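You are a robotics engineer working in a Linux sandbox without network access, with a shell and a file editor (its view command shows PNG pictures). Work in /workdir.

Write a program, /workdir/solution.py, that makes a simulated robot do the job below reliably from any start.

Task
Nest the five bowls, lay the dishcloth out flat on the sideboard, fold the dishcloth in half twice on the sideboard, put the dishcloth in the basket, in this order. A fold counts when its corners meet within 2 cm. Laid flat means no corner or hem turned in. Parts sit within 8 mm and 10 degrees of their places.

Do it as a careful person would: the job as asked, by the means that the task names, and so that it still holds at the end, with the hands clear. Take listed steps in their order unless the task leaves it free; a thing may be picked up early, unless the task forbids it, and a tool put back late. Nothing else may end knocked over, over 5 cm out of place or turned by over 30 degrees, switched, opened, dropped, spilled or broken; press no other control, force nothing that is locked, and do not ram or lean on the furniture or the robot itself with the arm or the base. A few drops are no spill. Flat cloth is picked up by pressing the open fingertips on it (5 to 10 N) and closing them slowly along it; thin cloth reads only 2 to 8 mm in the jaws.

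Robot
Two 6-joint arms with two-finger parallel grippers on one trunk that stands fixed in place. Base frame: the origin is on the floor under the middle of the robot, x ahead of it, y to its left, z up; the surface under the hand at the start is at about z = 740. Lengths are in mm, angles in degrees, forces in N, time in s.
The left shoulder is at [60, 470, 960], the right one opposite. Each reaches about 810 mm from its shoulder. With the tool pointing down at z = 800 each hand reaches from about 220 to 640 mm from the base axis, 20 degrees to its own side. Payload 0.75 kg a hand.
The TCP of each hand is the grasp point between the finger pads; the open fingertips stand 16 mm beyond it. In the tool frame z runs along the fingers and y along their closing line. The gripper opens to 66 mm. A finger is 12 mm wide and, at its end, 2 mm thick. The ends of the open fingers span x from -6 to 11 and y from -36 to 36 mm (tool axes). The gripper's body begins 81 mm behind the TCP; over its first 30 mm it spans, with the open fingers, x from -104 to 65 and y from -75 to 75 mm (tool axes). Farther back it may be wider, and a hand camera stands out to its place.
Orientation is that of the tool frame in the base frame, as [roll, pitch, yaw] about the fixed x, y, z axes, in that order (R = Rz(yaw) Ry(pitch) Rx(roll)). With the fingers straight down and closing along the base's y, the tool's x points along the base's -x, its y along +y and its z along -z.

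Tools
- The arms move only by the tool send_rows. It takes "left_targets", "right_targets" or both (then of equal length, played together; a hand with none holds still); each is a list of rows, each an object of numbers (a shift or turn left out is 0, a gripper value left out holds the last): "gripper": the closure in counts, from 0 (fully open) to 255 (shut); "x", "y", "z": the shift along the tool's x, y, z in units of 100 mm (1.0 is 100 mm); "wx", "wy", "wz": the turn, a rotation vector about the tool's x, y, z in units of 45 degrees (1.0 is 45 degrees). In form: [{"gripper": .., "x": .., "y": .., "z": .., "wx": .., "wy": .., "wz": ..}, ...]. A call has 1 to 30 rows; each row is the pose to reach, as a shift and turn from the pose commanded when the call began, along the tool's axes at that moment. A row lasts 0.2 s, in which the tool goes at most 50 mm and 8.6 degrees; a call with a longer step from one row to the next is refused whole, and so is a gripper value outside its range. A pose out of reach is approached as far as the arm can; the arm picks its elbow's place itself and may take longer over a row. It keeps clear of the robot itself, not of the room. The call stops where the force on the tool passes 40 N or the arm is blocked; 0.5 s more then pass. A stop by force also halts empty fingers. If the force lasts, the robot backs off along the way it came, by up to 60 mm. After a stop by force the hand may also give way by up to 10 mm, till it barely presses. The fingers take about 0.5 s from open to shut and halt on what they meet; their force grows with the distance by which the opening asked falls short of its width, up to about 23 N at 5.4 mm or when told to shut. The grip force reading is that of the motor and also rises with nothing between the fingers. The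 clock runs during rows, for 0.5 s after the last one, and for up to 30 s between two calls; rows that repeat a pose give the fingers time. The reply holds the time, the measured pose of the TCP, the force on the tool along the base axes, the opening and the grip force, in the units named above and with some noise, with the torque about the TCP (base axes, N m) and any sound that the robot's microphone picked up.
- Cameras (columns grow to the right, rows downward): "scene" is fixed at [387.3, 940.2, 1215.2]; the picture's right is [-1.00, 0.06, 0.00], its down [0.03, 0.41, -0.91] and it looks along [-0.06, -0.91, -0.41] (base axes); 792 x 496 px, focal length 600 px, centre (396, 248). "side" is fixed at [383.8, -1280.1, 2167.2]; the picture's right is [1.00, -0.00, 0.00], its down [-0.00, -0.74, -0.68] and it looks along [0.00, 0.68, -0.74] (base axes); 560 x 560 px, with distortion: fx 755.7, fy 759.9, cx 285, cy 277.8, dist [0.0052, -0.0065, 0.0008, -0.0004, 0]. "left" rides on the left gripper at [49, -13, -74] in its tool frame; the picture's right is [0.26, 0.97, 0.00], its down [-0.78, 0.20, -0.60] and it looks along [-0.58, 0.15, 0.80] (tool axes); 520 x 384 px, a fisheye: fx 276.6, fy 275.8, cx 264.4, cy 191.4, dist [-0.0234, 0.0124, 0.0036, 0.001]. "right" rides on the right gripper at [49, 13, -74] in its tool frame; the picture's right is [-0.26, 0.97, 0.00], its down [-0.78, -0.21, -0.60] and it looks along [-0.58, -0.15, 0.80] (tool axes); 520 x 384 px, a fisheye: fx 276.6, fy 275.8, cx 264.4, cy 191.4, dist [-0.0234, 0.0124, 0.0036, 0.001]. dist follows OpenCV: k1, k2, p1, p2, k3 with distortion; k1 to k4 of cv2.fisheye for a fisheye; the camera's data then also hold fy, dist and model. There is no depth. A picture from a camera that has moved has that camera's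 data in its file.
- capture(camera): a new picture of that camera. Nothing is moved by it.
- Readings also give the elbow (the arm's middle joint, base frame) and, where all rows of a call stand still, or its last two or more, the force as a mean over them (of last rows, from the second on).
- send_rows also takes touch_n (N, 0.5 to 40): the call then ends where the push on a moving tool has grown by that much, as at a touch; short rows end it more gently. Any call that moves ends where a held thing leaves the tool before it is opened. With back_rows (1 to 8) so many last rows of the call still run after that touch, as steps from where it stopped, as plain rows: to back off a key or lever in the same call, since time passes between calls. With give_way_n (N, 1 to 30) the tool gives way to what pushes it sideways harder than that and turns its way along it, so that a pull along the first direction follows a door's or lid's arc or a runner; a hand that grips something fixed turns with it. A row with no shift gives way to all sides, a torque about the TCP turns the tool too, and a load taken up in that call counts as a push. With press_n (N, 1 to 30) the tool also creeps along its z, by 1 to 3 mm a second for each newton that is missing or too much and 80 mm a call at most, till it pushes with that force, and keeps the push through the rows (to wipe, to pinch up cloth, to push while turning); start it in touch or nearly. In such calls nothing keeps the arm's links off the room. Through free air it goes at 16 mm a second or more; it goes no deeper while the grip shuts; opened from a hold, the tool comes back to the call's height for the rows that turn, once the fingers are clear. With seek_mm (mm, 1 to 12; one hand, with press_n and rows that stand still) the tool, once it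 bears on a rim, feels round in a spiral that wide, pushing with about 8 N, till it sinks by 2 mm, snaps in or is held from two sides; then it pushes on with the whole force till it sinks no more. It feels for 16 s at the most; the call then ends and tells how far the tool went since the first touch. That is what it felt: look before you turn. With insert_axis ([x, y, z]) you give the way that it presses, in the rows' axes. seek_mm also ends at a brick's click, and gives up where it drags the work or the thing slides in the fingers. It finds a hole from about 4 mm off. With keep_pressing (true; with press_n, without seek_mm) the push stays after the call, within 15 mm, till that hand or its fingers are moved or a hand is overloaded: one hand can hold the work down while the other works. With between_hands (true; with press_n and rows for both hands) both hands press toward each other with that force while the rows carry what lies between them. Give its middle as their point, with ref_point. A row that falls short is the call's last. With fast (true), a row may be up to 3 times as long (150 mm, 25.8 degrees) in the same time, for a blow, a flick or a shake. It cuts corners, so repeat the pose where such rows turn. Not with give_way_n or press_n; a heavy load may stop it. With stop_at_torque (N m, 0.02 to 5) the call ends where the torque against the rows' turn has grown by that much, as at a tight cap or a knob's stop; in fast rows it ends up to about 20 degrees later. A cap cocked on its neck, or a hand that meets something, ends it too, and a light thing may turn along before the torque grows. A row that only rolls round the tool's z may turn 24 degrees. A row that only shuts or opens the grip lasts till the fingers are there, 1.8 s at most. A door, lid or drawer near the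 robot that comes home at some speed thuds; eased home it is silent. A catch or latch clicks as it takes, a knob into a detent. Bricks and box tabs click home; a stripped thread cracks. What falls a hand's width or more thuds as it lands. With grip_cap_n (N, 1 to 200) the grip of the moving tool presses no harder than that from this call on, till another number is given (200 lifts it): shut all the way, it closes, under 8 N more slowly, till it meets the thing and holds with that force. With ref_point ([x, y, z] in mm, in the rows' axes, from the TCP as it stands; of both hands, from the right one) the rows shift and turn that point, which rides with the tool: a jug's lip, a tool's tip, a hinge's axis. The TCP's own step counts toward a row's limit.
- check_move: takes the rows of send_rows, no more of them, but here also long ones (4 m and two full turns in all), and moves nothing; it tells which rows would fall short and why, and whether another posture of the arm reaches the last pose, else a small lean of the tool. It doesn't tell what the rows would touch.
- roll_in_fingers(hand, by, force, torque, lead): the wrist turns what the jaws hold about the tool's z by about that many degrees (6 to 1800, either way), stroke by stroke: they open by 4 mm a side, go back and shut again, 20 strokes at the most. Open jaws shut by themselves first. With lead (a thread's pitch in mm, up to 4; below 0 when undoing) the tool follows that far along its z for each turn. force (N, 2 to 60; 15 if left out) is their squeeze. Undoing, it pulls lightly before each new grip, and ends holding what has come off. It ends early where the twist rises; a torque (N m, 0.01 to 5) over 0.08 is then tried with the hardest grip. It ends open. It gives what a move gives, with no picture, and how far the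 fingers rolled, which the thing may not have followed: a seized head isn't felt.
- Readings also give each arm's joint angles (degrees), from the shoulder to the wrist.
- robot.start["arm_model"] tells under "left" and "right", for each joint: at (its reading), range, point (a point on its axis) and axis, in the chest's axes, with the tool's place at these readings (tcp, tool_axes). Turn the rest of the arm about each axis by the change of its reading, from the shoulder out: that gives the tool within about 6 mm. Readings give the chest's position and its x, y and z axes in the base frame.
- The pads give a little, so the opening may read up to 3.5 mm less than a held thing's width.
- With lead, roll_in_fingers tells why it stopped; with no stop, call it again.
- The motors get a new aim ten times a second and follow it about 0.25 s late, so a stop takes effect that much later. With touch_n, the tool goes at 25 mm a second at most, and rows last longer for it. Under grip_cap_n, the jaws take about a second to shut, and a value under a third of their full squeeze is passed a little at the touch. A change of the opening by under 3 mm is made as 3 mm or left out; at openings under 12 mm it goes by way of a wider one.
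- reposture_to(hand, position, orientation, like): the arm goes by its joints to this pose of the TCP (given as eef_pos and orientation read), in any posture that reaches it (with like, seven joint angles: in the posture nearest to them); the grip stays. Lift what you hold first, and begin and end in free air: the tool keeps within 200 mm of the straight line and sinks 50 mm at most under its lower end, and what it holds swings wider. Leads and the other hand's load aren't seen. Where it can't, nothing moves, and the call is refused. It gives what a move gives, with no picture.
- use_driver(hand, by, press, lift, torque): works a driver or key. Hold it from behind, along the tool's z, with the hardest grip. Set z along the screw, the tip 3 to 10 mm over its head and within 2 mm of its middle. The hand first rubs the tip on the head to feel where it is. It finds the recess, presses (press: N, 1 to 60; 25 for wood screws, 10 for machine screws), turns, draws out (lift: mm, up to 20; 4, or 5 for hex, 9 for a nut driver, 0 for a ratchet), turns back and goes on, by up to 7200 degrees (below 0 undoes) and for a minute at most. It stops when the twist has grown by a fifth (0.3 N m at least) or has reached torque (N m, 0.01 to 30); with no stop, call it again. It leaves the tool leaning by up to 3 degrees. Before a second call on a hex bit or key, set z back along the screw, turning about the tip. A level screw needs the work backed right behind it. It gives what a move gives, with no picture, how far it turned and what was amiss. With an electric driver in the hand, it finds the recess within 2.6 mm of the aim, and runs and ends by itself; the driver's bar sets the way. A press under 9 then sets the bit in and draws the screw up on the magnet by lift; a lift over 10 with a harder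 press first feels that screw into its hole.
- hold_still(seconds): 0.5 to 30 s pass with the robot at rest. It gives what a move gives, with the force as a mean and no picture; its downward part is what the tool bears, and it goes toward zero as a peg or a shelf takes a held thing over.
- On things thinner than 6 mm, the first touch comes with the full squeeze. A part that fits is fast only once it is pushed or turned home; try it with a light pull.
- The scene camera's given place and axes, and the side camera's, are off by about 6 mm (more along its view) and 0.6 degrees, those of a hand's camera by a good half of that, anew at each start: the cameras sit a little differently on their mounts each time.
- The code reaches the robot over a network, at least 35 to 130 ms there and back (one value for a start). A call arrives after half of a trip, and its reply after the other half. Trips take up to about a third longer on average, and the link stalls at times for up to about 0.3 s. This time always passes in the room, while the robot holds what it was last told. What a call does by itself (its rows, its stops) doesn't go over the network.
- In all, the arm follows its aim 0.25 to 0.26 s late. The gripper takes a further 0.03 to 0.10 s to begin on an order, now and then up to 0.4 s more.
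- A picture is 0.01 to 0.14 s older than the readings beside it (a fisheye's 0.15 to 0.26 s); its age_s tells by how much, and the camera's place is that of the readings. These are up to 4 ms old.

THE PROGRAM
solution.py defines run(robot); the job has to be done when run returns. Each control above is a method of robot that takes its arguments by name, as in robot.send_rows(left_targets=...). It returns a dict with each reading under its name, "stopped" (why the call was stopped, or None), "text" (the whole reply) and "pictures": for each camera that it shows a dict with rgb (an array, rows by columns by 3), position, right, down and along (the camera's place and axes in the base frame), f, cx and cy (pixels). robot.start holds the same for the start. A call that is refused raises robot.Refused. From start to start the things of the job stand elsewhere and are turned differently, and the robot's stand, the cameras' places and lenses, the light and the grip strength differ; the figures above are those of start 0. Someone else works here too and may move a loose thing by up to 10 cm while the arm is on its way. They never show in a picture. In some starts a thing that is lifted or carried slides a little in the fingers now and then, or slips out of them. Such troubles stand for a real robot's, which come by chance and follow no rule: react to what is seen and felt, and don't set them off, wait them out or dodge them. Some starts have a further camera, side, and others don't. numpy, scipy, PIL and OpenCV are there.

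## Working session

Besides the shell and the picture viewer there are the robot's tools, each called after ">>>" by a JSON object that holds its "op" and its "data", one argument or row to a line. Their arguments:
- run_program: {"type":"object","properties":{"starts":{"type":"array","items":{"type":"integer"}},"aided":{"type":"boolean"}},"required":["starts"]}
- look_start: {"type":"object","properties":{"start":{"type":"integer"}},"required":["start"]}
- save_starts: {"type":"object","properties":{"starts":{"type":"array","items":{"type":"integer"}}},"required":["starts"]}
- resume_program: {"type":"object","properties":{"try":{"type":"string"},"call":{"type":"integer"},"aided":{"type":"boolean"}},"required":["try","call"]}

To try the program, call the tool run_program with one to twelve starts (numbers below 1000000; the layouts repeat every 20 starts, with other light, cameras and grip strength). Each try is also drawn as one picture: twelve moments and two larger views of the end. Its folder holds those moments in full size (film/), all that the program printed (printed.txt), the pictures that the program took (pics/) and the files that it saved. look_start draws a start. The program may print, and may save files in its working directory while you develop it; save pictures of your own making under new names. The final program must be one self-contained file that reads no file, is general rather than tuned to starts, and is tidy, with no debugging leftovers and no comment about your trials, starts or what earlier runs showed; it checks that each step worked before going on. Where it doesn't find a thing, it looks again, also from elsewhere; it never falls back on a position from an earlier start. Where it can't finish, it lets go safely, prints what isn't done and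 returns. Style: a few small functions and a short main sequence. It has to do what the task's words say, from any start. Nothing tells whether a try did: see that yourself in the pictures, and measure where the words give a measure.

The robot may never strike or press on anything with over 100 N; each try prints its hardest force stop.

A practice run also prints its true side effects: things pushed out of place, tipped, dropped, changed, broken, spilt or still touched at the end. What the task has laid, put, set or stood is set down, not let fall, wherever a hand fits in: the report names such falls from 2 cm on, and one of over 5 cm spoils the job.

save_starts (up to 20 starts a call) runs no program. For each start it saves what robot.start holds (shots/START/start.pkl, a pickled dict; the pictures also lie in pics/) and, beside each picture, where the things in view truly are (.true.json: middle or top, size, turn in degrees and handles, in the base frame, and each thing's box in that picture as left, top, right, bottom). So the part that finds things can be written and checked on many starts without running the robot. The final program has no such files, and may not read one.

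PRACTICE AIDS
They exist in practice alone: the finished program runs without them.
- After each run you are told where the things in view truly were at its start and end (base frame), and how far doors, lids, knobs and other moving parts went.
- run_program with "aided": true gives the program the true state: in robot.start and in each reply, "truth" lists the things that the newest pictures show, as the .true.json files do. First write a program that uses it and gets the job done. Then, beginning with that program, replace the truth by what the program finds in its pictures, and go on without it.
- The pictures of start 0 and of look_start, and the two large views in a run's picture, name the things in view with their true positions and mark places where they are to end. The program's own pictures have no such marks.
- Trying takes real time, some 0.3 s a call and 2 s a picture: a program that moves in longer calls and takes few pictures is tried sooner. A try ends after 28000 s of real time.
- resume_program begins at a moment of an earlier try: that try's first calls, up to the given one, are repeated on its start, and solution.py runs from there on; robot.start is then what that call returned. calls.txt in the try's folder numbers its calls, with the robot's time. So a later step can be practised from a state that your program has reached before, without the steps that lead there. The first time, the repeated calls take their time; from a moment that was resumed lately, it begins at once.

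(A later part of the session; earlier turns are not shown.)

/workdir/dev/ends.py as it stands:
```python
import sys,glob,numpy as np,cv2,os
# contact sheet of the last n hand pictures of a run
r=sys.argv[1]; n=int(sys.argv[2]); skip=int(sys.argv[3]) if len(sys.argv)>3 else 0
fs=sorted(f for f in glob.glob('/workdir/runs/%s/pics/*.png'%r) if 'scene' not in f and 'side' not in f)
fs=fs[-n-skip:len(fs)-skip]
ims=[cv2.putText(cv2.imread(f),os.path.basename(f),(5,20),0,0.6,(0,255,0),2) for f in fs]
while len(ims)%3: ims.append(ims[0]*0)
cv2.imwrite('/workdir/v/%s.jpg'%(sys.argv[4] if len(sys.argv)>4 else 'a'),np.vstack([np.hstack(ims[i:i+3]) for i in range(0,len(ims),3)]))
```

>>> {"op": "run_program", "data": {
  "starts": [243,244,245,246,247,248,249,250,251,252,253,254]
}}

```text
start 243: the program ran to its end; ended at 585 s after 400 calls; force stops 0; side effects: none; picture: runs/107_start243/film.png
truly, at the start (base frame, mm): blue prep bowl middle [333.0, 288.0, 765.0], turned -99.0 degrees; green prep bowl middle [557.0, 373.0, 763.0], turned -90.0 degrees; yellow prep bowl middle [449.0, 369.0, 761.0], turned -96.0 degrees; orange prep bowl middle [462.0, 164.0, 759.0], turned -93.0 degrees; red prep bowl middle [545.0, 149.0, 757.0], turned -103.0 degrees; dishcloth middle [417.0, -28.0, 753.0], its own corners [[337.0, 77.0, 741.0], [332.0, -116.0, 741.0], [520.0, -131.0, 751.0], [513.0, 60.0, 741.0]], 40% lying open; sideboard top [448.0, -30.0, 740.0], turned 90.0 degrees; cloth basket top [440.0, -355.0, 744.0], turned -90.0 degrees; basket middle [440.0, -355.0, 762.0], turned -90.0 degrees
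truly, at the end (base frame, mm): blue prep bowl middle [334.0, 366.0, 765.0], turned -100.0 degrees; green prep bowl middle [336.0, 365.0, 767.0], turned -73.0 degrees; yellow prep bowl middle [337.0, 369.0, 769.0], turned -99.0 degrees; orange prep bowl middle [338.0, 366.0, 771.0], turned -110.0 degrees; red prep bowl middle [336.0, 365.0, 773.0], turned -174.0 degrees; dishcloth middle [446.0, -354.0, 754.0], its own corners [[508.0, -429.0, 750.0], [512.0, -422.0, 747.0], [513.0, -430.0, 745.0], [525.0, -426.0, 747.0]], 24% lying open; sideboard top [448.0, -30.0, 740.0], turned 90.0 degrees; cloth basket top [440.0, -355.0, 744.0], turned -90.0 degrees; basket middle [440.0, -355.0, 762.0], turned -90.0 degrees

start 244: the program ran to its end; ended at 570 s after 366 calls; force stops 0; side effects: none; picture: runs/107_start244/film.png
truly, at the start (base frame, mm): blue prep bowl middle [356.0, 196.0, 765.0], turned -73.0 degrees; green prep bowl middle [559.0, 363.0, 763.0], turned -86.0 degrees; yellow prep bowl middle [376.0, 356.0, 761.0], turned -77.0 degrees; orange prep bowl middle [485.0, 147.0, 759.0], turned -86.0 degrees; red prep bowl middle [547.0, 261.0, 757.0], turned -86.0 degrees; dishcloth middle [417.0, -27.0, 753.0], its own corners [[337.0, 77.0, 741.0], [332.0, -116.0, 741.0], [520.0, -131.0, 751.0], [513.0, 61.0, 741.0]], 40% lying open; sideboard top [448.0, -30.0, 740.0], turned 90.0 degrees; cloth basket top [440.0, -355.0, 744.0], turned -90.0 degrees; basket middle [440.0, -355.0, 762.0], turned -90.0 degrees
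truly, at the end (base frame, mm): blue prep bowl middle [359.0, 366.0, 765.0], turned -75.0 degrees; green prep bowl middle [360.0, 368.0, 767.0], turned -84.0 degrees; yellow prep bowl middle [360.0, 371.0, 769.0], turned -79.0 degrees; orange prep bowl middle [358.0, 369.0, 771.0], turned -101.0 degrees; red prep bowl middle [360.0, 369.0, 773.0], turned -92.0 degrees; dishcloth middle [452.0, -338.0, 752.0], its own corners [[514.0, -434.0, 745.0], [516.0, -420.0, 746.0], [511.0, -425.0, 745.0], [503.0, -427.0, 752.0]], 25% lying open; sideboard top [448.0, -30.0, 740.0], turned 90.0 degrees; cloth basket top [440.0, -355.0, 744.0], turned -90.0 degrees; basket middle [440.0, -355.0, 762.0], turned -90.0 degrees

start 245: the program ran to its end; ended at 563 s after 366 calls; force stops 0; side effects: none; picture: runs/107_start245/film.png
truly, at the start (base frame, mm): blue prep bowl middle [349.0, 220.0, 765.0], turned -79.0 degrees; green prep bowl middle [564.0, 353.0, 763.0], turned -88.0 degrees; yellow prep bowl middle [439.0, 371.0, 761.0], turned -97.0 degrees; orange prep bowl middle [465.0, 184.0, 759.0], turned -82.0 degrees; red prep bowl middle [554.0, 176.0, 757.0], turned -100.0 degrees; dishcloth middle [417.0, -28.0, 753.0], its own corners [[337.0, 77.0, 741.0], [332.0, -116.0, 741.0], [520.0, -131.0, 751.0], [513.0, 60.0, 741.0]], 40% lying open; sideboard top [448.0, -30.0, 740.0], turned 90.0 degrees; cloth basket top [440.0, -355.0, 744.0], turned -90.0 degrees
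truly, at the end (base frame, mm): blue prep bowl middle [352.0, 364.0, 765.0], turned -80.0 degrees; green prep bowl middle [353.0, 364.0, 767.0], turned -71.0 degrees; yellow prep bowl middle [354.0, 368.0, 769.0], turned -97.0 degrees; orange prep bowl middle [352.0, 366.0, 771.0], turned -80.0 degrees; red prep bowl middle [352.0, 361.0, 773.0], turned -158.0 degrees; dishcloth middle [457.0, -346.0, 753.0], its own corners [[531.0, -432.0, 747.0], [526.0, -426.0, 746.0], [528.0, -426.0, 745.0], [511.0, -434.0, 752.0]], 25% lying open; sideboard top [448.0, -30.0, 740.0], turned 90.0 degrees; cloth basket top [440.0, -355.0, 744.0], turned -90.0 degrees; basket middle [440.0, -355.0, 762.0], turned -90.0 degrees

start 246: the program ran to its end; ended at 121 s after 84 calls; force stops 0; side effects: none; picture: runs/107_start246/film.png
truly, at the start (base frame, mm): blue prep bowl middle [333.0, 319.0, 765.0], turned -86.0 degrees; green prep bowl middle [570.0, 343.0, 763.0], turned -83.0 degrees; yellow prep bowl middle [452.0, 373.0, 761.0], turned -89.0 degrees; orange prep bowl middle [452.0, 210.0, 759.0], turned -85.0 degrees; red prep bowl middle [587.0, 140.0, 757.0], turned -119.0 degrees; dishcloth middle [417.0, -27.0, 753.0], its own corners [[337.0, 77.0, 741.0], [332.0, -116.0, 741.0], [520.0, -131.0, 751.0], [513.0, 61.0, 741.0]], 40% lying open; sideboard top [448.0, -30.0, 740.0], turned 90.0 degrees; cloth basket top [440.0, -355.0, 744.0], turned -90.0 degrees; basket middle [440.0, -355.0, 762.0], turned -90.0 degrees
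truly, at the end (base frame, mm): blue prep bowl middle [333.0, 319.0, 765.0], turned -86.0 degrees; green prep bowl middle [506.0, 322.0, 782.0], turned -104.0 degrees; yellow prep bowl middle [451.0, 374.0, 761.0], turned -89.0 degrees; orange prep bowl middle [452.0, 210.0, 759.0], turned -85.0 degrees; red prep bowl middle [587.0, 140.0, 757.0], turned -119.0 degrees; dishcloth middle [417.0, -27.0, 753.0], its own corners [[337.0, 77.0, 741.0], [332.0, -116.0, 741.0], [520.0, -131.0, 751.0], [513.0, 61.0, 741.0]], 40% lying open; sideboard top [448.0, -30.0, 740.0], turned 90.0 degrees; cloth basket top [440.0, -355.0, 744.0], turned -90.0 degrees; basket middle [440.0, -355.0, 762.0], turned -90.0 degrees
Stopped, as the green bowl could not be lined up. Not done: nest the bowls; make room for the dishcloth; lay it flat and fold it in half; fold it in half again; put it in the basket.

start 247: the program ran to its end; ended at 572 s after 390 calls; force stops 0; side effects: none; picture: runs/107_start247/film.png
truly, at the start (base frame, mm): blue prep bowl middle [338.0, 272.0, 765.0], turned -76.0 degrees; green prep bowl middle [545.0, 360.0, 763.0], turned -85.0 degrees; yellow prep bowl middle [373.0, 383.0, 761.0], turned -89.0 degrees; orange prep bowl middle [482.0, 211.0, 759.0], turned -81.0 degrees; red prep bowl middle [570.0, 263.0, 757.0], turned -101.0 degrees; dishcloth middle [417.0, -28.0, 753.0], its own corners [[337.0, 77.0, 741.0], [332.0, -116.0, 741.0], [520.0, -131.0, 751.0], [513.0, 60.0, 741.0]], 40% lying open; sideboard top [448.0, -30.0, 740.0], turned 90.0 degrees; cloth basket top [440.0, -355.0, 744.0], turned -90.0 degrees; basket middle [440.0, -355.0, 762.0], turned -90.0 degrees
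truly, at the end (base frame, mm): blue prep bowl middle [337.0, 365.0, 765.0], turned -77.0 degrees; green prep bowl middle [337.0, 369.0, 767.0], turned -71.0 degrees; yellow prep bowl middle [338.0, 371.0, 769.0], turned -91.0 degrees; orange prep bowl middle [337.0, 367.0, 771.0], turned -81.0 degrees; red prep bowl middle [339.0, 369.0, 773.0], turned -50.0 degrees; dishcloth middle [447.0, -351.0, 753.0], its own corners [[519.0, -441.0, 745.0], [521.0, -425.0, 746.0], [521.0, -423.0, 745.0], [517.0, -429.0, 751.0]], 25% lying open; sideboard top [448.0, -30.0, 740.0], turned 90.0 degrees; cloth basket top [440.0, -355.0, 744.0], turned -90.0 degrees; basket middle [440.0, -355.0, 762.0], turned -90.0 degrees

start 248: the program ran to its end; ended at 583 s after 398 calls; force stops 0; side effects: none; picture: runs/107_start248/film.png
truly, at the start (base frame, mm): blue prep bowl middle [350.0, 206.0, 765.0], turned -69.0 degrees; green prep bowl middle [558.0, 355.0, 763.0], turned -92.0 degrees; yellow prep bowl middle [393.0, 367.0, 761.0], turned -106.0 degrees; orange prep bowl middle [503.0, 129.0, 759.0], turned -60.0 degrees; red prep bowl middle [480.0, 223.0, 757.0], turned -98.0 degrees; dishcloth middle [417.0, -27.0, 753.0], its own corners [[337.0, 77.0, 741.0], [332.0, -116.0, 741.0], [520.0, -131.0, 751.0], [513.0, 61.0, 741.0]], 40% lying open; sideboard top [448.0, -30.0, 740.0], turned 90.0 degrees; cloth basket top [440.0, -355.0, 744.0], turned -90.0 degrees; basket middle [440.0, -355.0, 762.0], turned -90.0 degrees
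truly, at the end (base frame, mm): blue prep bowl middle [346.0, 370.0, 765.0], turned -64.0 degrees; green prep bowl middle [345.0, 370.0, 767.0], turned -77.0 degrees; yellow prep bowl middle [346.0, 374.0, 769.0], turned -101.0 degrees; orange prep bowl middle [347.0, 374.0, 771.0], turned -98.0 degrees; red prep bowl middle [347.0, 372.0, 773.0], turned -91.0 degrees; dishcloth middle [450.0, -355.0, 750.0], its own corners [[509.0, -450.0, 745.0], [511.0, -434.0, 746.0], [517.0, -432.0, 745.0], [494.0, -448.0, 750.0]], 27% lying open; sideboard top [448.0, -30.0, 740.0], turned 90.0 degrees; cloth basket top [440.0, -355.0, 744.0], turned -90.0 degrees; basket middle [440.0, -355.0, 762.0], turned -90.0 degrees

start 249: the program ran to its end; ended at 627 s after 396 calls; force stops 0; side effects: none; picture: runs/107_start249/film.png
truly, at the start (base frame, mm): blue prep bowl middle [341.0, 278.0, 765.0], turned -96.0 degrees; green prep bowl middle [551.0, 367.0, 763.0], turned -95.0 degrees; yellow prep bowl middle [439.0, 360.0, 761.0], turned -89.0 degrees; orange prep bowl middle [472.0, 264.0, 759.0], turned -90.0 degrees; red prep bowl middle [559.0, 148.0, 757.0], turned -79.0 degrees; dishcloth middle [417.0, -27.0, 753.0], its own corners [[337.0, 77.0, 741.0], [332.0, -116.0, 741.0], [520.0, -131.0, 751.0], [513.0, 61.0, 741.0]], 40% lying open; sideboard top [448.0, -30.0, 740.0], turned 90.0 degrees; cloth basket top [440.0, -355.0, 744.0], turned -90.0 degrees; basket middle [440.0, -355.0, 762.0], turned -90.0 degrees
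truly, at the end (base frame, mm): blue prep bowl middle [344.0, 366.0, 765.0], turned -99.0 degrees; green prep bowl middle [345.0, 365.0, 767.0], turned -66.0 degrees; yellow prep bowl middle [346.0, 367.0, 769.0], turned -91.0 degrees; orange prep bowl middle [346.0, 370.0, 771.0], turned -94.0 degrees; red prep bowl middle [345.0, 367.0, 773.0], turned -172.0 degrees; dishcloth middle [442.0, -346.0, 753.0], its own corners [[514.0, -431.0, 745.0], [515.0, -418.0, 746.0], [511.0, -425.0, 745.0], [508.0, -430.0, 751.0]], 25% lying open; sideboard top [448.0, -30.0, 740.0], turned 90.0 degrees; cloth basket top [440.0, -355.0, 744.0], turned -90.0 degrees; basket middle [440.0, -355.0, 762.0], turned -90.0 degrees

start 250: the program ran to its end; ended at 563 s after 372 calls; force stops 0; side effects: none; picture: runs/107_start250/film.png
truly, at the start (base frame, mm): blue prep bowl middle [324.0, 262.0, 765.0], turned -92.0 degrees; green prep bowl middle [546.0, 371.0, 763.0], turned -88.0 degrees; yellow prep bowl middle [426.0, 379.0, 761.0], turned -89.0 degrees; orange prep bowl middle [589.0, 123.0, 759.0], turned -88.0 degrees; red prep bowl middle [532.0, 273.0, 757.0], turned -73.0 degrees; dishcloth middle [417.0, -28.0, 753.0], its own corners [[337.0, 77.0, 741.0], [332.0, -116.0, 741.0], [520.0, -131.0, 751.0], [513.0, 60.0, 741.0]], 40% lying open; sideboard top [448.0, -30.0, 740.0], turned 90.0 degrees; cloth basket top [440.0, -355.0, 744.0], turned -90.0 degrees; basket middle [440.0, -355.0, 762.0], turned -90.0 degrees
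truly, at the end (base frame, mm): blue prep bowl middle [324.0, 366.0, 765.0], turned -91.0 degrees; green prep bowl middle [322.0, 366.0, 767.0], turned -55.0 degrees; yellow prep bowl middle [321.0, 370.0, 769.0], turned -89.0 degrees; orange prep bowl middle [322.0, 367.0, 771.0], turned -139.0 degrees; red prep bowl middle [322.0, 369.0, 773.0], turned -69.0 degrees; dishcloth middle [441.0, -346.0, 753.0], its own corners [[516.0, -432.0, 747.0], [510.0, -423.0, 747.0], [513.0, -430.0, 745.0], [504.0, -425.0, 750.0]], 25% lying open; sideboard top [448.0, -30.0, 740.0], turned 90.0 degrees; cloth basket top [440.0, -355.0, 744.0], turned -90.0 degrees; basket middle [440.0, -355.0, 762.0], turned -90.0 degrees

start 251: the program ran to its end; ended at 553 s after 375 calls; force stops 0; side effects: none; picture: runs/107_start251/film.png
truly, at the start (base frame, mm): blue prep bowl middle [356.0, 245.0, 765.0], turned -89.0 degrees; green prep bowl middle [555.0, 349.0, 763.0], turned -82.0 degrees; yellow prep bowl middle [326.0, 363.0, 761.0], turned -91.0 degrees; orange prep bowl middle [484.0, 244.0, 759.0], turned -91.0 degrees; red prep bowl middle [562.0, 165.0, 757.0], turned -91.0 degrees; dishcloth middle [417.0, -28.0, 753.0], its own corners [[337.0, 77.0, 741.0], [332.0, -116.0, 741.0], [520.0, -131.0, 751.0], [513.0, 60.0, 741.0]], 40% lying open; sideboard top [448.0, -30.0, 740.0], turned 90.0 degrees; cloth basket top [440.0, -355.0, 744.0], turned -90.0 degrees; basket middle [440.0, -355.0, 762.0], turned -90.0 degrees
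truly, at the end (base frame, mm): blue prep bowl middle [356.0, 364.0, 765.0], turned -86.0 degrees; green prep bowl middle [357.0, 362.0, 767.0], turned -62.0 degrees; yellow prep bowl middle [357.0, 366.0, 769.0], turned -90.0 degrees; orange prep bowl middle [357.0, 364.0, 771.0], turned -89.0 degrees; red prep bowl middle [360.0, 361.0, 773.0], turned -157.0 degrees; dishcloth middle [447.0, -353.0, 753.0], its own corners [[525.0, -434.0, 747.0], [524.0, -424.0, 745.0], [519.0, -424.0, 745.0], [506.0, -434.0, 750.0]], 25% lying open; sideboard top [448.0, -30.0, 740.0], turned 90.0 degrees; cloth basket top [440.0, -355.0, 744.0], turned -90.0 degrees; basket middle [440.0, -355.0, 762.0], turned -90.0 degrees

start 252: the program ran to its end; ended at 571 s after 359 calls; force stops 0; side effects: none; picture: runs/107_start252/film.png
truly, at the start (base frame, mm): blue prep bowl middle [343.0, 242.0, 765.0], turned -107.0 degrees; green prep bowl middle [566.0, 363.0, 763.0], turned -101.0 degrees; yellow prep bowl middle [401.0, 369.0, 761.0], turned -70.0 degrees; orange prep bowl middle [475.0, 144.0, 759.0], turned -56.0 degrees; red prep bowl middle [582.0, 176.0, 757.0], turned -100.0 degrees; dishcloth middle [417.0, -28.0, 753.0], its own corners [[337.0, 77.0, 741.0], [332.0, -116.0, 741.0], [520.0, -131.0, 751.0], [513.0, 60.0, 741.0]], 40% lying open; sideboard top [448.0, -30.0, 740.0], turned 90.0 degrees; cloth basket top [440.0, -355.0, 744.0], turned -90.0 degrees; basket middle [440.0, -355.0, 762.0], turned -90.0 degrees
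truly, at the end (base frame, mm): blue prep bowl middle [344.0, 367.0, 765.0], turned -106.0 degrees; green prep bowl middle [347.0, 366.0, 767.0], turned -85.0 degrees; yellow prep bowl middle [348.0, 369.0, 769.0], turned -64.0 degrees; orange prep bowl middle [347.0, 366.0, 771.0], turned -85.0 degrees; red prep bowl middle [346.0, 368.0, 773.0], turned -41.0 degrees; dishcloth middle [432.0, -339.0, 756.0], its own corners [[504.0, -427.0, 746.0], [459.0, -369.0, 745.0], [501.0, -425.0, 745.0], [496.0, -427.0, 751.0]], 25% lying open; sideboard top [448.0, -30.0, 740.0], turned 90.0 degrees; cloth basket top [440.0, -355.0, 744.0], turned -90.0 degrees; basket middle [440.0, -355.0, 762.0], turned -90.0 degrees

start 253: the program ran to its end; ended at 604 s after 405 calls; force stops 0; side effects: none; picture: runs/107_start253/film.png
truly, at the start (base frame, mm): blue prep bowl middle [351.0, 196.0, 765.0], turned -73.0 degrees; green prep bowl middle [561.0, 363.0, 763.0], turned -86.0 degrees; yellow prep bowl middle [393.0, 359.0, 761.0], turned -106.0 degrees; orange prep bowl middle [473.0, 212.0, 759.0], turned -88.0 degrees; red prep bowl middle [583.0, 139.0, 757.0], turned -56.0 degrees; dishcloth middle [417.0, -28.0, 753.0], its own corners [[337.0, 77.0, 741.0], [332.0, -116.0, 741.0], [520.0, -131.0, 751.0], [513.0, 60.0, 741.0]], 40% lying open; sideboard top [448.0, -30.0, 740.0], turned 90.0 degrees; cloth basket top [440.0, -355.0, 744.0], turned -90.0 degrees; basket middle [440.0, -355.0, 762.0], turned -90.0 degrees
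truly, at the end (base frame, mm): blue prep bowl middle [351.0, 366.0, 765.0], turned -74.0 degrees; green prep bowl middle [355.0, 366.0, 767.0], turned -72.0 degrees; yellow prep bowl middle [355.0, 370.0, 769.0], turned -105.0 degrees; orange prep bowl middle [354.0, 366.0, 771.0], turned -87.0 degrees; red prep bowl middle [356.0, 370.0, 773.0], turned -15.0 degrees; dishcloth middle [443.0, -344.0, 753.0], its own corners [[511.0, -429.0, 746.0], [507.0, -427.0, 746.0], [510.0, -426.0, 745.0], [506.0, -424.0, 752.0]], 24% lying open; sideboard top [448.0, -30.0, 740.0], turned 90.0 degrees; cloth basket top [440.0, -355.0, 744.0], turned -90.0 degrees; basket middle [440.0, -355.0, 762.0], turned -90.0 degrees

start 254: the program ran to its end; ended at 448 s after 290 calls; force stops 0; side effects: none; picture: runs/107_start254/film.png
truly, at the start (base frame, mm): blue prep bowl middle [333.0, 201.0, 765.0], turned -99.0 degrees; green prep bowl middle [572.0, 353.0, 763.0], turned -90.0 degrees; yellow prep bowl middle [464.0, 382.0, 761.0], turned -90.0 degrees; orange prep bowl middle [504.0, 166.0, 759.0], turned -80.0 degrees; red prep bowl middle [545.0, 249.0, 757.0], turned -77.0 degrees; dishcloth middle [417.0, -28.0, 753.0], its own corners [[337.0, 77.0, 741.0], [332.0, -116.0, 741.0], [520.0, -131.0, 751.0], [513.0, 60.0, 741.0]], 40% lying open; sideboard top [448.0, -30.0, 740.0], turned 90.0 degrees; cloth basket top [440.0, -355.0, 744.0], turned -90.0 degrees; basket middle [440.0, -355.0, 762.0], turned -90.0 degrees
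truly, at the end (base frame, mm): blue prep bowl middle [332.0, 365.0, 765.0], turned -100.0 degrees; green prep bowl middle [333.0, 367.0, 767.0], turned -61.0 degrees; yellow prep bowl middle [333.0, 370.0, 769.0], turned -88.0 degrees; orange prep bowl middle [332.0, 368.0, 771.0], turned -109.0 degrees; red prep bowl middle [332.0, 371.0, 773.0], turned -57.0 degrees; dishcloth middle [454.0, 163.0, 753.0], its own corners [[513.0, 186.0, 769.0], [524.0, 162.0, 743.0], [520.0, 151.0, 741.0], [513.0, 171.0, 764.0]], 20% lying open; sideboard top [448.0, -30.0, 740.0], turned 90.0 degrees; cloth basket top [440.0, -355.0, 744.0], turned -90.0 degrees; basket middle [440.0, -355.0, 762.0], turned -90.0 degrees
Stopped, as a fold did not come out even. Not done: fold it in half again; put it in the basket.
```

```bash
cd /workdir; cat src/4_bowls.py; cat runs/107_start246/printed.txt; cut -c1-110 runs/107_start246/calls.txt | tail -62 | awk '{printf "%s; ", $0}' | cut -c1-2500; python3 dev/ends.py 107_start246 9 0 a
```

```text
# ---------------------------------------------------------------- nesting the bowls

BITE = 11.0                                   # how far the fingertips go down a bowl's wall
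CARRY = 62.0                                  # height of a carried bowl's foot: over all the rims
PERCH = 41.0                                  # and of one that has slipped onto the smaller bowls' rims
NARROWING = np.geomspace(12, 0.8, 10)
WATCH = at((380, -90), 170), pointing(90, 32, 90)     # from here the right hand sees the bowls
NEST_Y = 368.0                                # with the nest this far left, the cloth can be spread


def find_bowl(view, bowl, bowls, within=130):
    """Update the bowl's place from a view; False if it does not show there, standing upright."""
    return any(fit_bowl(view, bowl, bowls, within, paler) for paler in (0, 0.08, 0.2))


def fit_bowl(view, bowl, bowls, within, paler):
    """Fit the bowl's outline to the patch of its colour, which gloss may make so much paler."""
    sights, weights = bowl.sightings(view, bowls, within, paler)
    if len(sights) < 18:
        return False
    height = bowl.place[2] - TOP
    middle = view.on_level(bowl.blob(view, within, paler).mean(0), height + 0.7 * bowl.height)
    best, best_count = None, 0
    for start in (bowl.place, middle):
        xy = fit(lambda xy: bowl.misses(view, sights, at(xy, height)) * weights,
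                 start[:2], (60, 60), NARROWING)
        count = (abs(bowl.misses(view, sights, at(xy, height))) < 2.5).sum()
        if count > best_count:
            best, best_count = xy, count
    span = bowl.rim / np.linalg.norm(middle - view.eye) * view.focal[0]
    if best_count < max(0.45 * len(sights), 0.4 * span):
        return False
    bowl.place = at(best, height)
    return True


def search_bowl(body, bowl):
    """Look for a bowl, on the sideboard or perched on others: over its last place first, then elsewhere."""
    last = at(bowl.place)
    for point in (last, at((400, 330)), at((520, 300)), at((480, 150)), at((360, 150))):
        view = overlook(body, body.left, point + 25 * UP, 270)
        for other in body.bowls:
            if other is not bowl and other.place[2] == TOP:
                find_bowl(view, other, body.bowls)
        for height in (0, PERCH):
            bowl.place = at(last, height)
            if find_bowl(view, bowl, body.bowls, 250):
                return
    raise Unfinished(f"the {bowl.name} bowl was not found standing upright")


def rim_grip(bowl, foot, side, flip, lean):
    """Pose of the fingers astride the bowl's wall, at the heading that side names."""
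    out = level(side)
    down, across = -unit(UP + bowl.flare * out), flip * unit(out - bowl.flare * UP)
    axes = np.column_stack([np.cross(across, down), across, down]) @ turn([0, lean, 0])
    return foot + UP * (bowl.height - BITE) + out * (bowl.rim - 1.3 - bowl.flare * BITE), axes


def grip_cost(body, bowl, foot, side, flip, lean):
    """How awkward a grip is for the left arm."""
    pose = rim_grip(bowl, foot, side, flip, lean)
    facing = abs(bearing(-pose[1][:, 0]))
    if body.room(pose) < 8 or facing > 125:
        return np.inf
    ease = min(body.left.ease(pose), body.left.ease(shifted(pose, CARRY * UP)))
    return (np.inf if ease < 0 else max(0, 25 - ease) + max(0, 30 - body.room(pose))
            + 0.2 * abs(lean) + 0.02 * facing)


def plan_grip(body, bowl):
    """Choose a grip (side, flip, lean) that suits both the bowl's place and the nest's."""
    def crowding(side):
        finger = bowl.place + level(side) * (bowl.rim + 12)
        gap = min(apart(other.place, finger) - other.rim for other in body.bowls if other is not bowl)
        return 3 * max(0, 22 - gap)

    plans, sides = [], range(0, 360, 15)
    for flip in (-1, 1):
        for lean in (0, -12, 12, -24, 24):
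            puts = np.array([grip_cost(body, bowl, body.bowls[0].place, side, flip, lean) for side in sides])
            for side in sides:
                cost = grip_cost(body, bowl, bowl.place, side, flip, lean) + crowding(side)
                plans.append((cost + (puts + swing_cost(np.array(sides) - side)).min(), side, flip, lean))
    if not np.isfinite(min(plans)[0]):
        raise Unfinished(f"the {bowl.name} bowl is out of reach")
    return min(plans)[1:]


def swing_cost(degrees):
    swing = abs((degrees + 180) % 360 - 180)
    return np.where(swing <= 90, 0.05 * swing, np.inf)


def pick_bowl(body, bowl):
    """Line up over a bowl, take it by its rim and lift it; the grip that holds it."""
    arm = body.left
    for _ in range(5):
        planned, grip = bowl.place, plan_grip(body, bowl)
        lift = UP * (68 + BITE - bowl.height)
        travel(body, arm, shifted(rim_grip(bowl, planned, *grip), lift), width=OPEN, tolerance=2.5, rest=2)
        if not find_bowl(body.look(arm), bowl, body.bowls):
            search_bowl(body, bowl)
        elif apart(bowl.place, planned) < 12:
            break
        trace("MOVED", bowl.name, planned.round(), bowl.place.round())
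    else:
        raise Unfinished(f"the {bowl.name} bowl could not be lined up")
    trace("pick", bowl.name, bowl.place.round(1), (bowl.place - planned).round(1), grip)
    pose = rim_grip(bowl, bowl.place, *grip)
    body.fingers([arm], 22)
    body.go({arm: [shifted(pose, 22 * unit(UP + bowl.flare * level(grip[0]))), pose]}, speed=70, tolerance=1.2)
    body.fingers([arm], 0, rows=4)
    carry(body, [{arm: shifted(pose, CARRY * UP)}], speed=90)
    return grip


def follow_nest(body, view):
    """If a view shows that the nest has been moved, note its new place and return True."""
    base = body.bowls[0]
    before = base.place
    if not find_bowl(view, base, body.bowls) or apart(base.place, before) < 10:
        trace("watch", (base.place - before).round(1))
        base.place = before
        return False
    trace("NEST MOVED", before.round(), base.place.round())
    for bowl in body.bowls[1:]:
        if bowl.place[2] > TOP:
            bowl.place = bowl.place + base.place - before
    return True


def lower_into_nest(body, bowl, grip):
    """Carry the held bowl over the nest, which the other hand's camera watches, and set it in."""
    arm, base, host = body.left, body.bowls[0], body.bowls[body.bowls.index(bowl) - 1]
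    for _ in range(4):
        put = min(range(0, 360, 15), key=lambda side: (
            grip_cost(body, bowl, base.place, side, *grip[1:]) + swing_cost(side - grip[0])))
        carry(body, [{arm: rim_grip(bowl, at(base.place, CARRY), put, *grip[1:])}], speed=130, tolerance=2)
        if not follow_nest(body, body.look(body.right)):
            break
    middle, seat = (host.place + base.place) / 2 + level(put), base.height - bowl.height
    carry(body, [{arm: rim_grip(bowl, at(middle, seat + 26), put, *grip[1:])}], speed=80, tolerance=1.2)
    trace("held", bowl.name, 11)
    body.go({arm: [rim_grip(bowl, at(middle, seat + 11), put, *grip[1:])]}, speed=40)
    body.fingers([arm], 8, rows=3)
    body.go({arm: [shifted(arm.goal, 22 * unit(UP + bowl.flare * level(put)))]}, speed=60, rest=0)


def is_nested(body, bowl):
    """Look whether the bowl sits upright in the middle of the nest."""
    base, before = body.bowls[0], bowl.place
    for distance in (190, 250):
        view = overlook(body, body.left, at(base.place, 50), distance)
        bowl.place = at(base.place, base.height - bowl.height)
        if find_bowl(view, bowl, body.bowls, 60) and apart(bowl.place, base.place) < 9:
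            trace("nested", bowl.name, (bowl.place - base.place).round(1))
            return True
        trace("NOT NESTED", bowl.name, (bowl.place - base.place).round(1))
        bowl.place = before
        follow_nest(body, view)
    return False


def nest_bowls(body):
    for bowl in body.bowls[1:]:
        for _ in range(4):
            try:
                travel(body, body.right, WATCH, rest=0)
                lower_into_nest(body, bowl, pick_bowl(body, bowl))
            except Mishap as why:
                trace("MISHAP", why)
                bowl.place = at(body.left.pose[0])
                let_go(body, [body.left])
            if is_nested(body, bowl):
                break
            search_bowl(body, bowl)
        else:
            raise Unfinished(f"the {bowl.name} bowl could not be nested")


def make_room(body):
    """Push the nest to the left, cradled between the open fingertips, till the cloth has room."""
    arm, base = body.left, body.bowls[0]

    def cradle(foot_y, height):
        return at((base.place[0], foot_y - 44), height), pointing(90, 24, 90)

    for _ in range(3):
        if base.place[1] > NEST_Y - 18:
            return
        travel(body, arm, cradle(base.place[1] - 22, 75), width=OPEN, rest=2)
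        if follow_nest(body, body.look(arm)):
            continue
        body.go({arm: [cradle(base.place[1] - 16, 18)]}, speed=70, tolerance=2)
        body.go({arm: [cradle(NEST_Y, 18)]}, speed=40, rest=2)
        body.go({arm: [cradle(NEST_Y - 20, 22), cradle(NEST_Y - 25, 80)]}, speed=70)
        view = overlook(body, arm, at((base.place[0], NEST_Y), 50), 250)
        for bowl in body.bowls:
            bowl.place = np.array([bowl.place[0], NEST_Y, bowl.place[2]])
        follow_nest(body, view)
    raise Unfinished("the nest could not be pushed aside to make room for the cloth")


Stopped, as the green bowl could not be lined up. Not done: nest the bowls; make room for the dishcloth; lay it flat and fold it in half; fold it in half again; put it in the basket.
23 34.2 s capture; 24 36.5 s send_rows; 25 36.6 s capture; 26 38.6 s send_rows; 27 38.7 s capture; 28 41.9 s send_rows; 29 42.0 s capture; 30 45.3 s send_rows; 31 45.4 s capture; 32 49.2 s send_rows; 33 49.3 s capture; 34 53.0 s send_rows; 35 53.1 s capture; 36 63.3 s send_rows; 37 66.7 s send_rows; 38 66.8 s capture; 39 68.2 s send_rows; 40 69.6 s send_rows; 41 70.7 s send_rows; 42 71.7 s send_rows; 43 72.7 s send_rows; 44 73.7 s send_rows; 45 74.7 s send_rows; 46 76.1 s send_rows; 47 77.7 s send_rows; 48 79.9 s send_rows; 49 80.9 s send_rows; 50 82.2 s send_rows; 51 84.8 s send_rows; 52 84.9 s capture; 53 86.3 s send_rows; 54 86.4 s capture; 55 88.0 s send_rows; 56 88.1 s capture; 57 89.0 s send_rows; 58 91.7 s send_rows; 59 92.8 s send_rows; 60 92.9 s capture; 61 94.9 s send_rows; 62 95.0 s capture; 63 97.7 s send_rows; 64 98.7 s send_rows; 65 99.7 s send_rows; 66 100.7 s send_rows; 67 100.8 s capture; 68 102.9 s send_rows; 69 103.0 s capture; 70 105.6 s send_rows; 71 106.6 s send_rows; 72 106.7 s capture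; 73 108.8 s send_rows; 74 108.9 s capture; 75 111.5 s send_rows; 76 111.6 s capture; 77 113.7 s send_rows; 78 113.8 s capture; 79 116.4 s send_rows; 80 116.5 s capture; 81 118.6 s send_rows; 82 118.7 s capture; 83 119.9 s send_rows; 84 120.7 s send_rows; 
```

View /workdir/v/a.jpg

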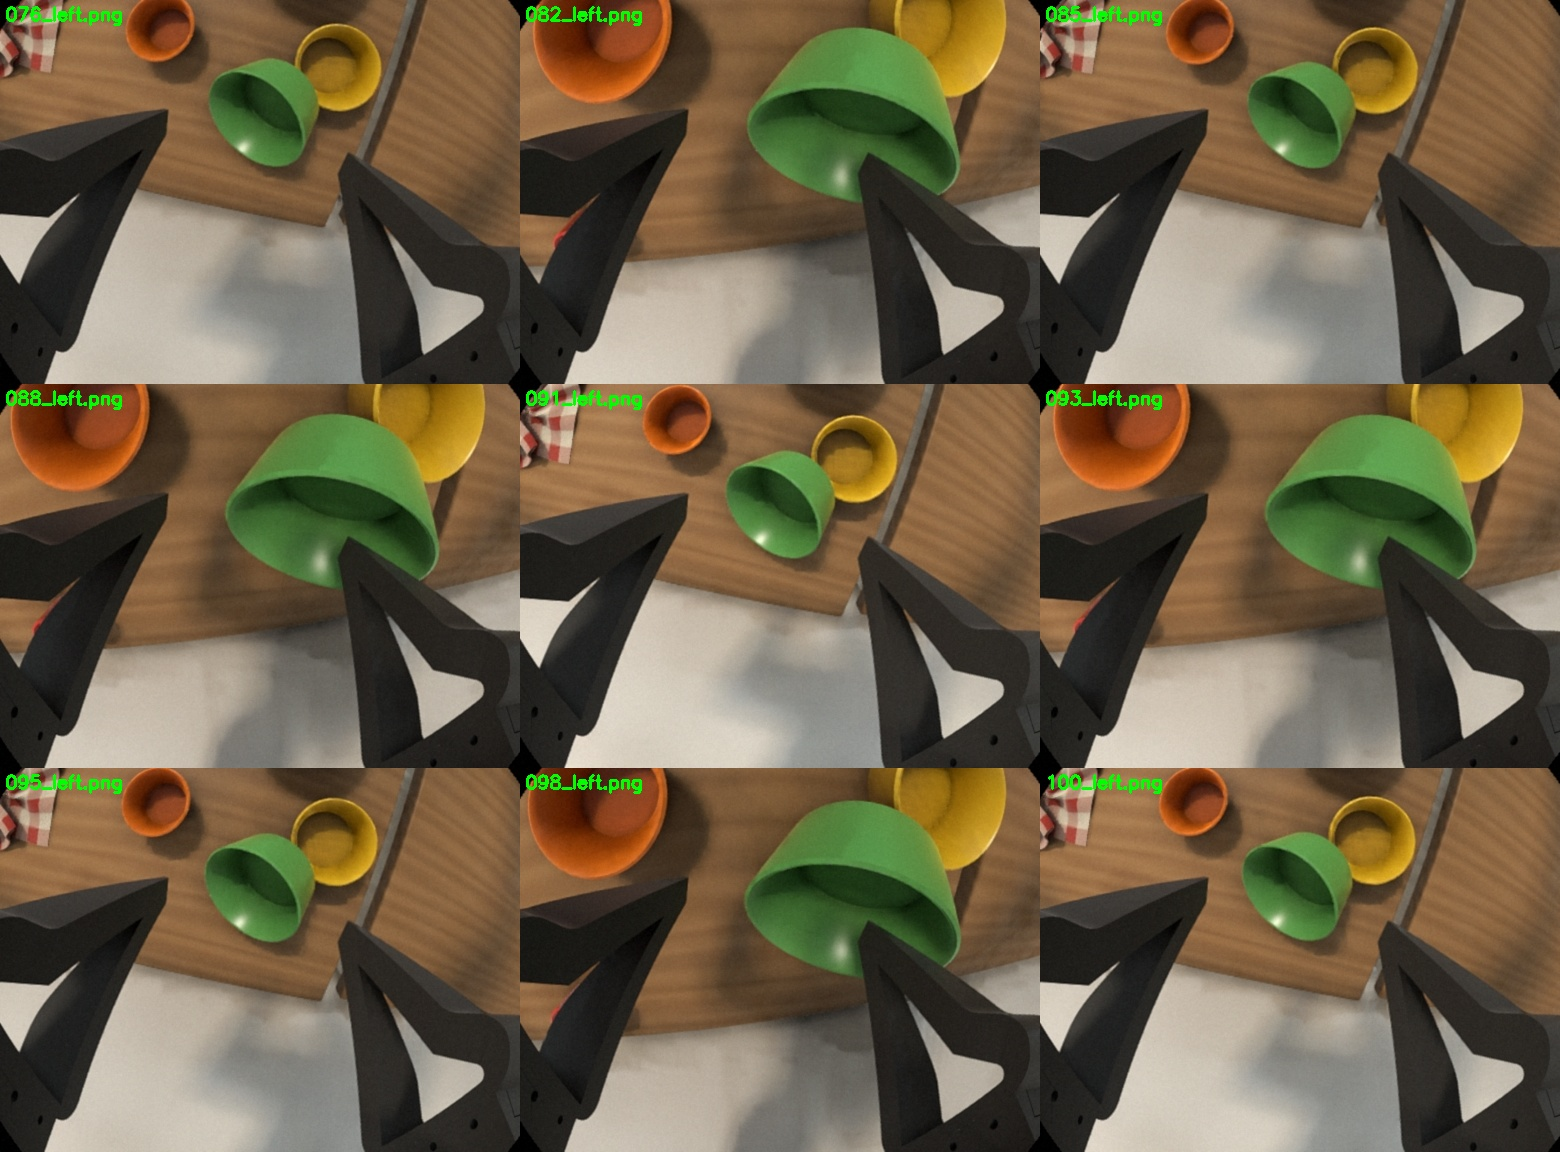

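View /workdir/runs/107_start246/film.png

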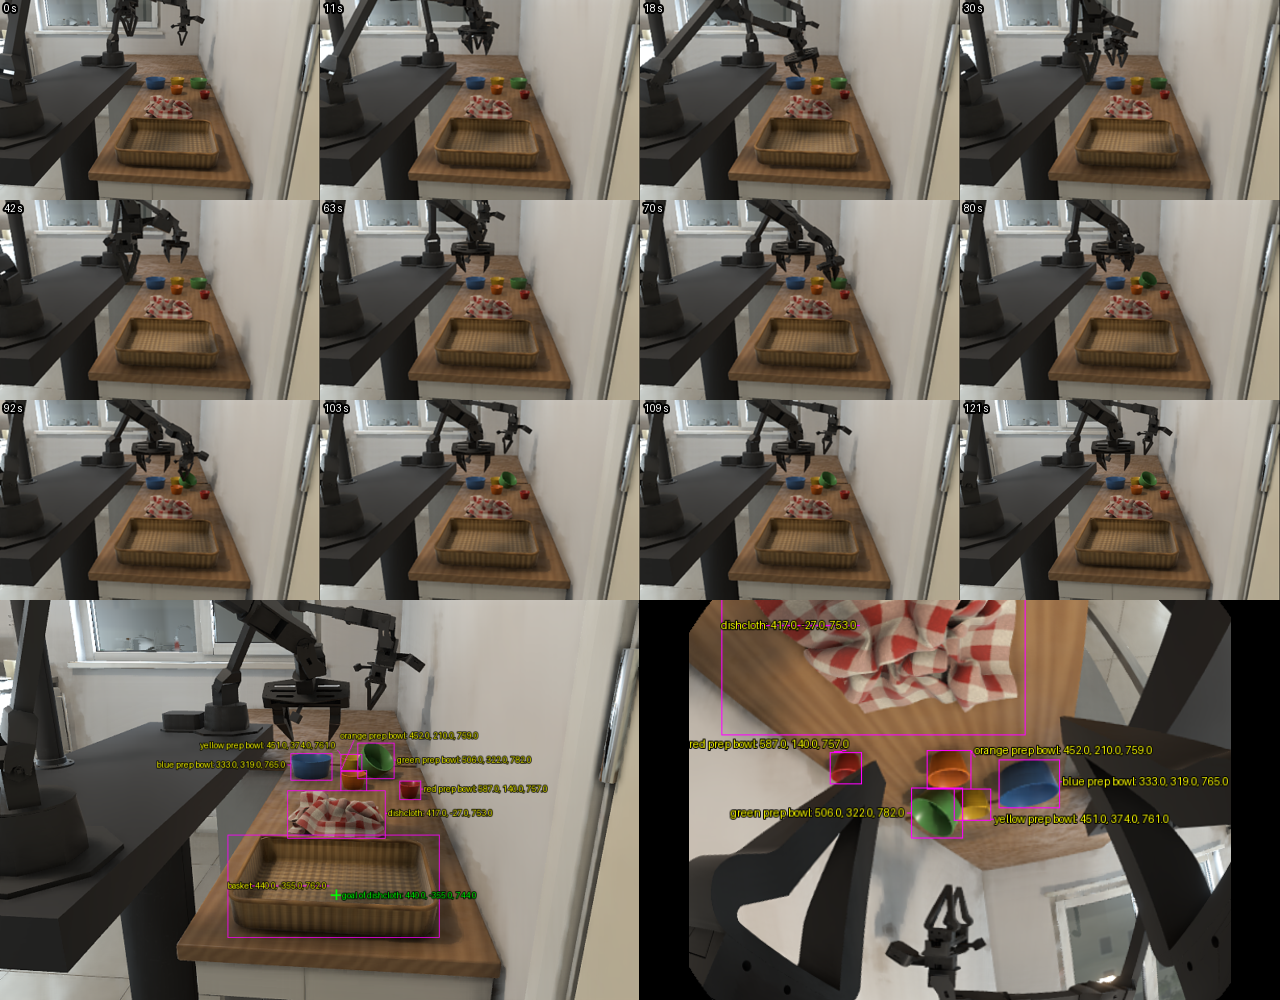

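```bash
cd /workdir; python3 - <<'E'
import cv2,numpy as np,glob,os
ims=[]
for s in (245,248,251,252,243,253):
    fs=sorted(f for f in glob.glob('runs/107_start%d/pics/*.png'%s) if 'scene' not in f and 'side' not in f)
    row=[]
    for f in (fs[-2],fs[-1]):
        a=cv2.imread(f); r=a[...,2].astype(int)-a[...,1]; m=(r>70)&(a[...,1]<90)&(a[...,2]>120)&(abs(a[...,1].astype(int)-a[...,0])<22)
        y,x=np.nonzero(m); cy,cx=int(np.median(y)),int(np.median(x))
        a=cv2.copyMakeBorder(a,200,200,200,200,0)[cy+200-125:cy+200+125,cx+200-130:cx+200+130]
        row.append(cv2.putText(cv2.resize(a,None,fx=1.5,fy=1.5,interpolation=cv2.INTER_CUBIC),str(s)+' '+os.path.basename(f),(5,20),0,0.6,(0,255,0),2))
    ims.append(np.hstack(row))
cv2.imwrite('v/a.jpg',np.vstack([np.hstack(ims[i:i+2]) for i in (0,2,4)]))
E
python3 dev/ends.py 107_start254 9 0 b
```

```text
numpy/_core/fromnumeric.py:3860: RuntimeWarning: Mean of empty slice.
  return _methods._mean(a, axis=axis, dtype=dtype,
numpy/_core/_methods.py:144: RuntimeWarning: invalid value encountered in scalar divide
  ret = ret.dtype.type(ret / rcount)
Traceback (most recent call last):
  File "<stdin>", line 8, in <module>
ValueError: cannot convert float NaN to integer
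```

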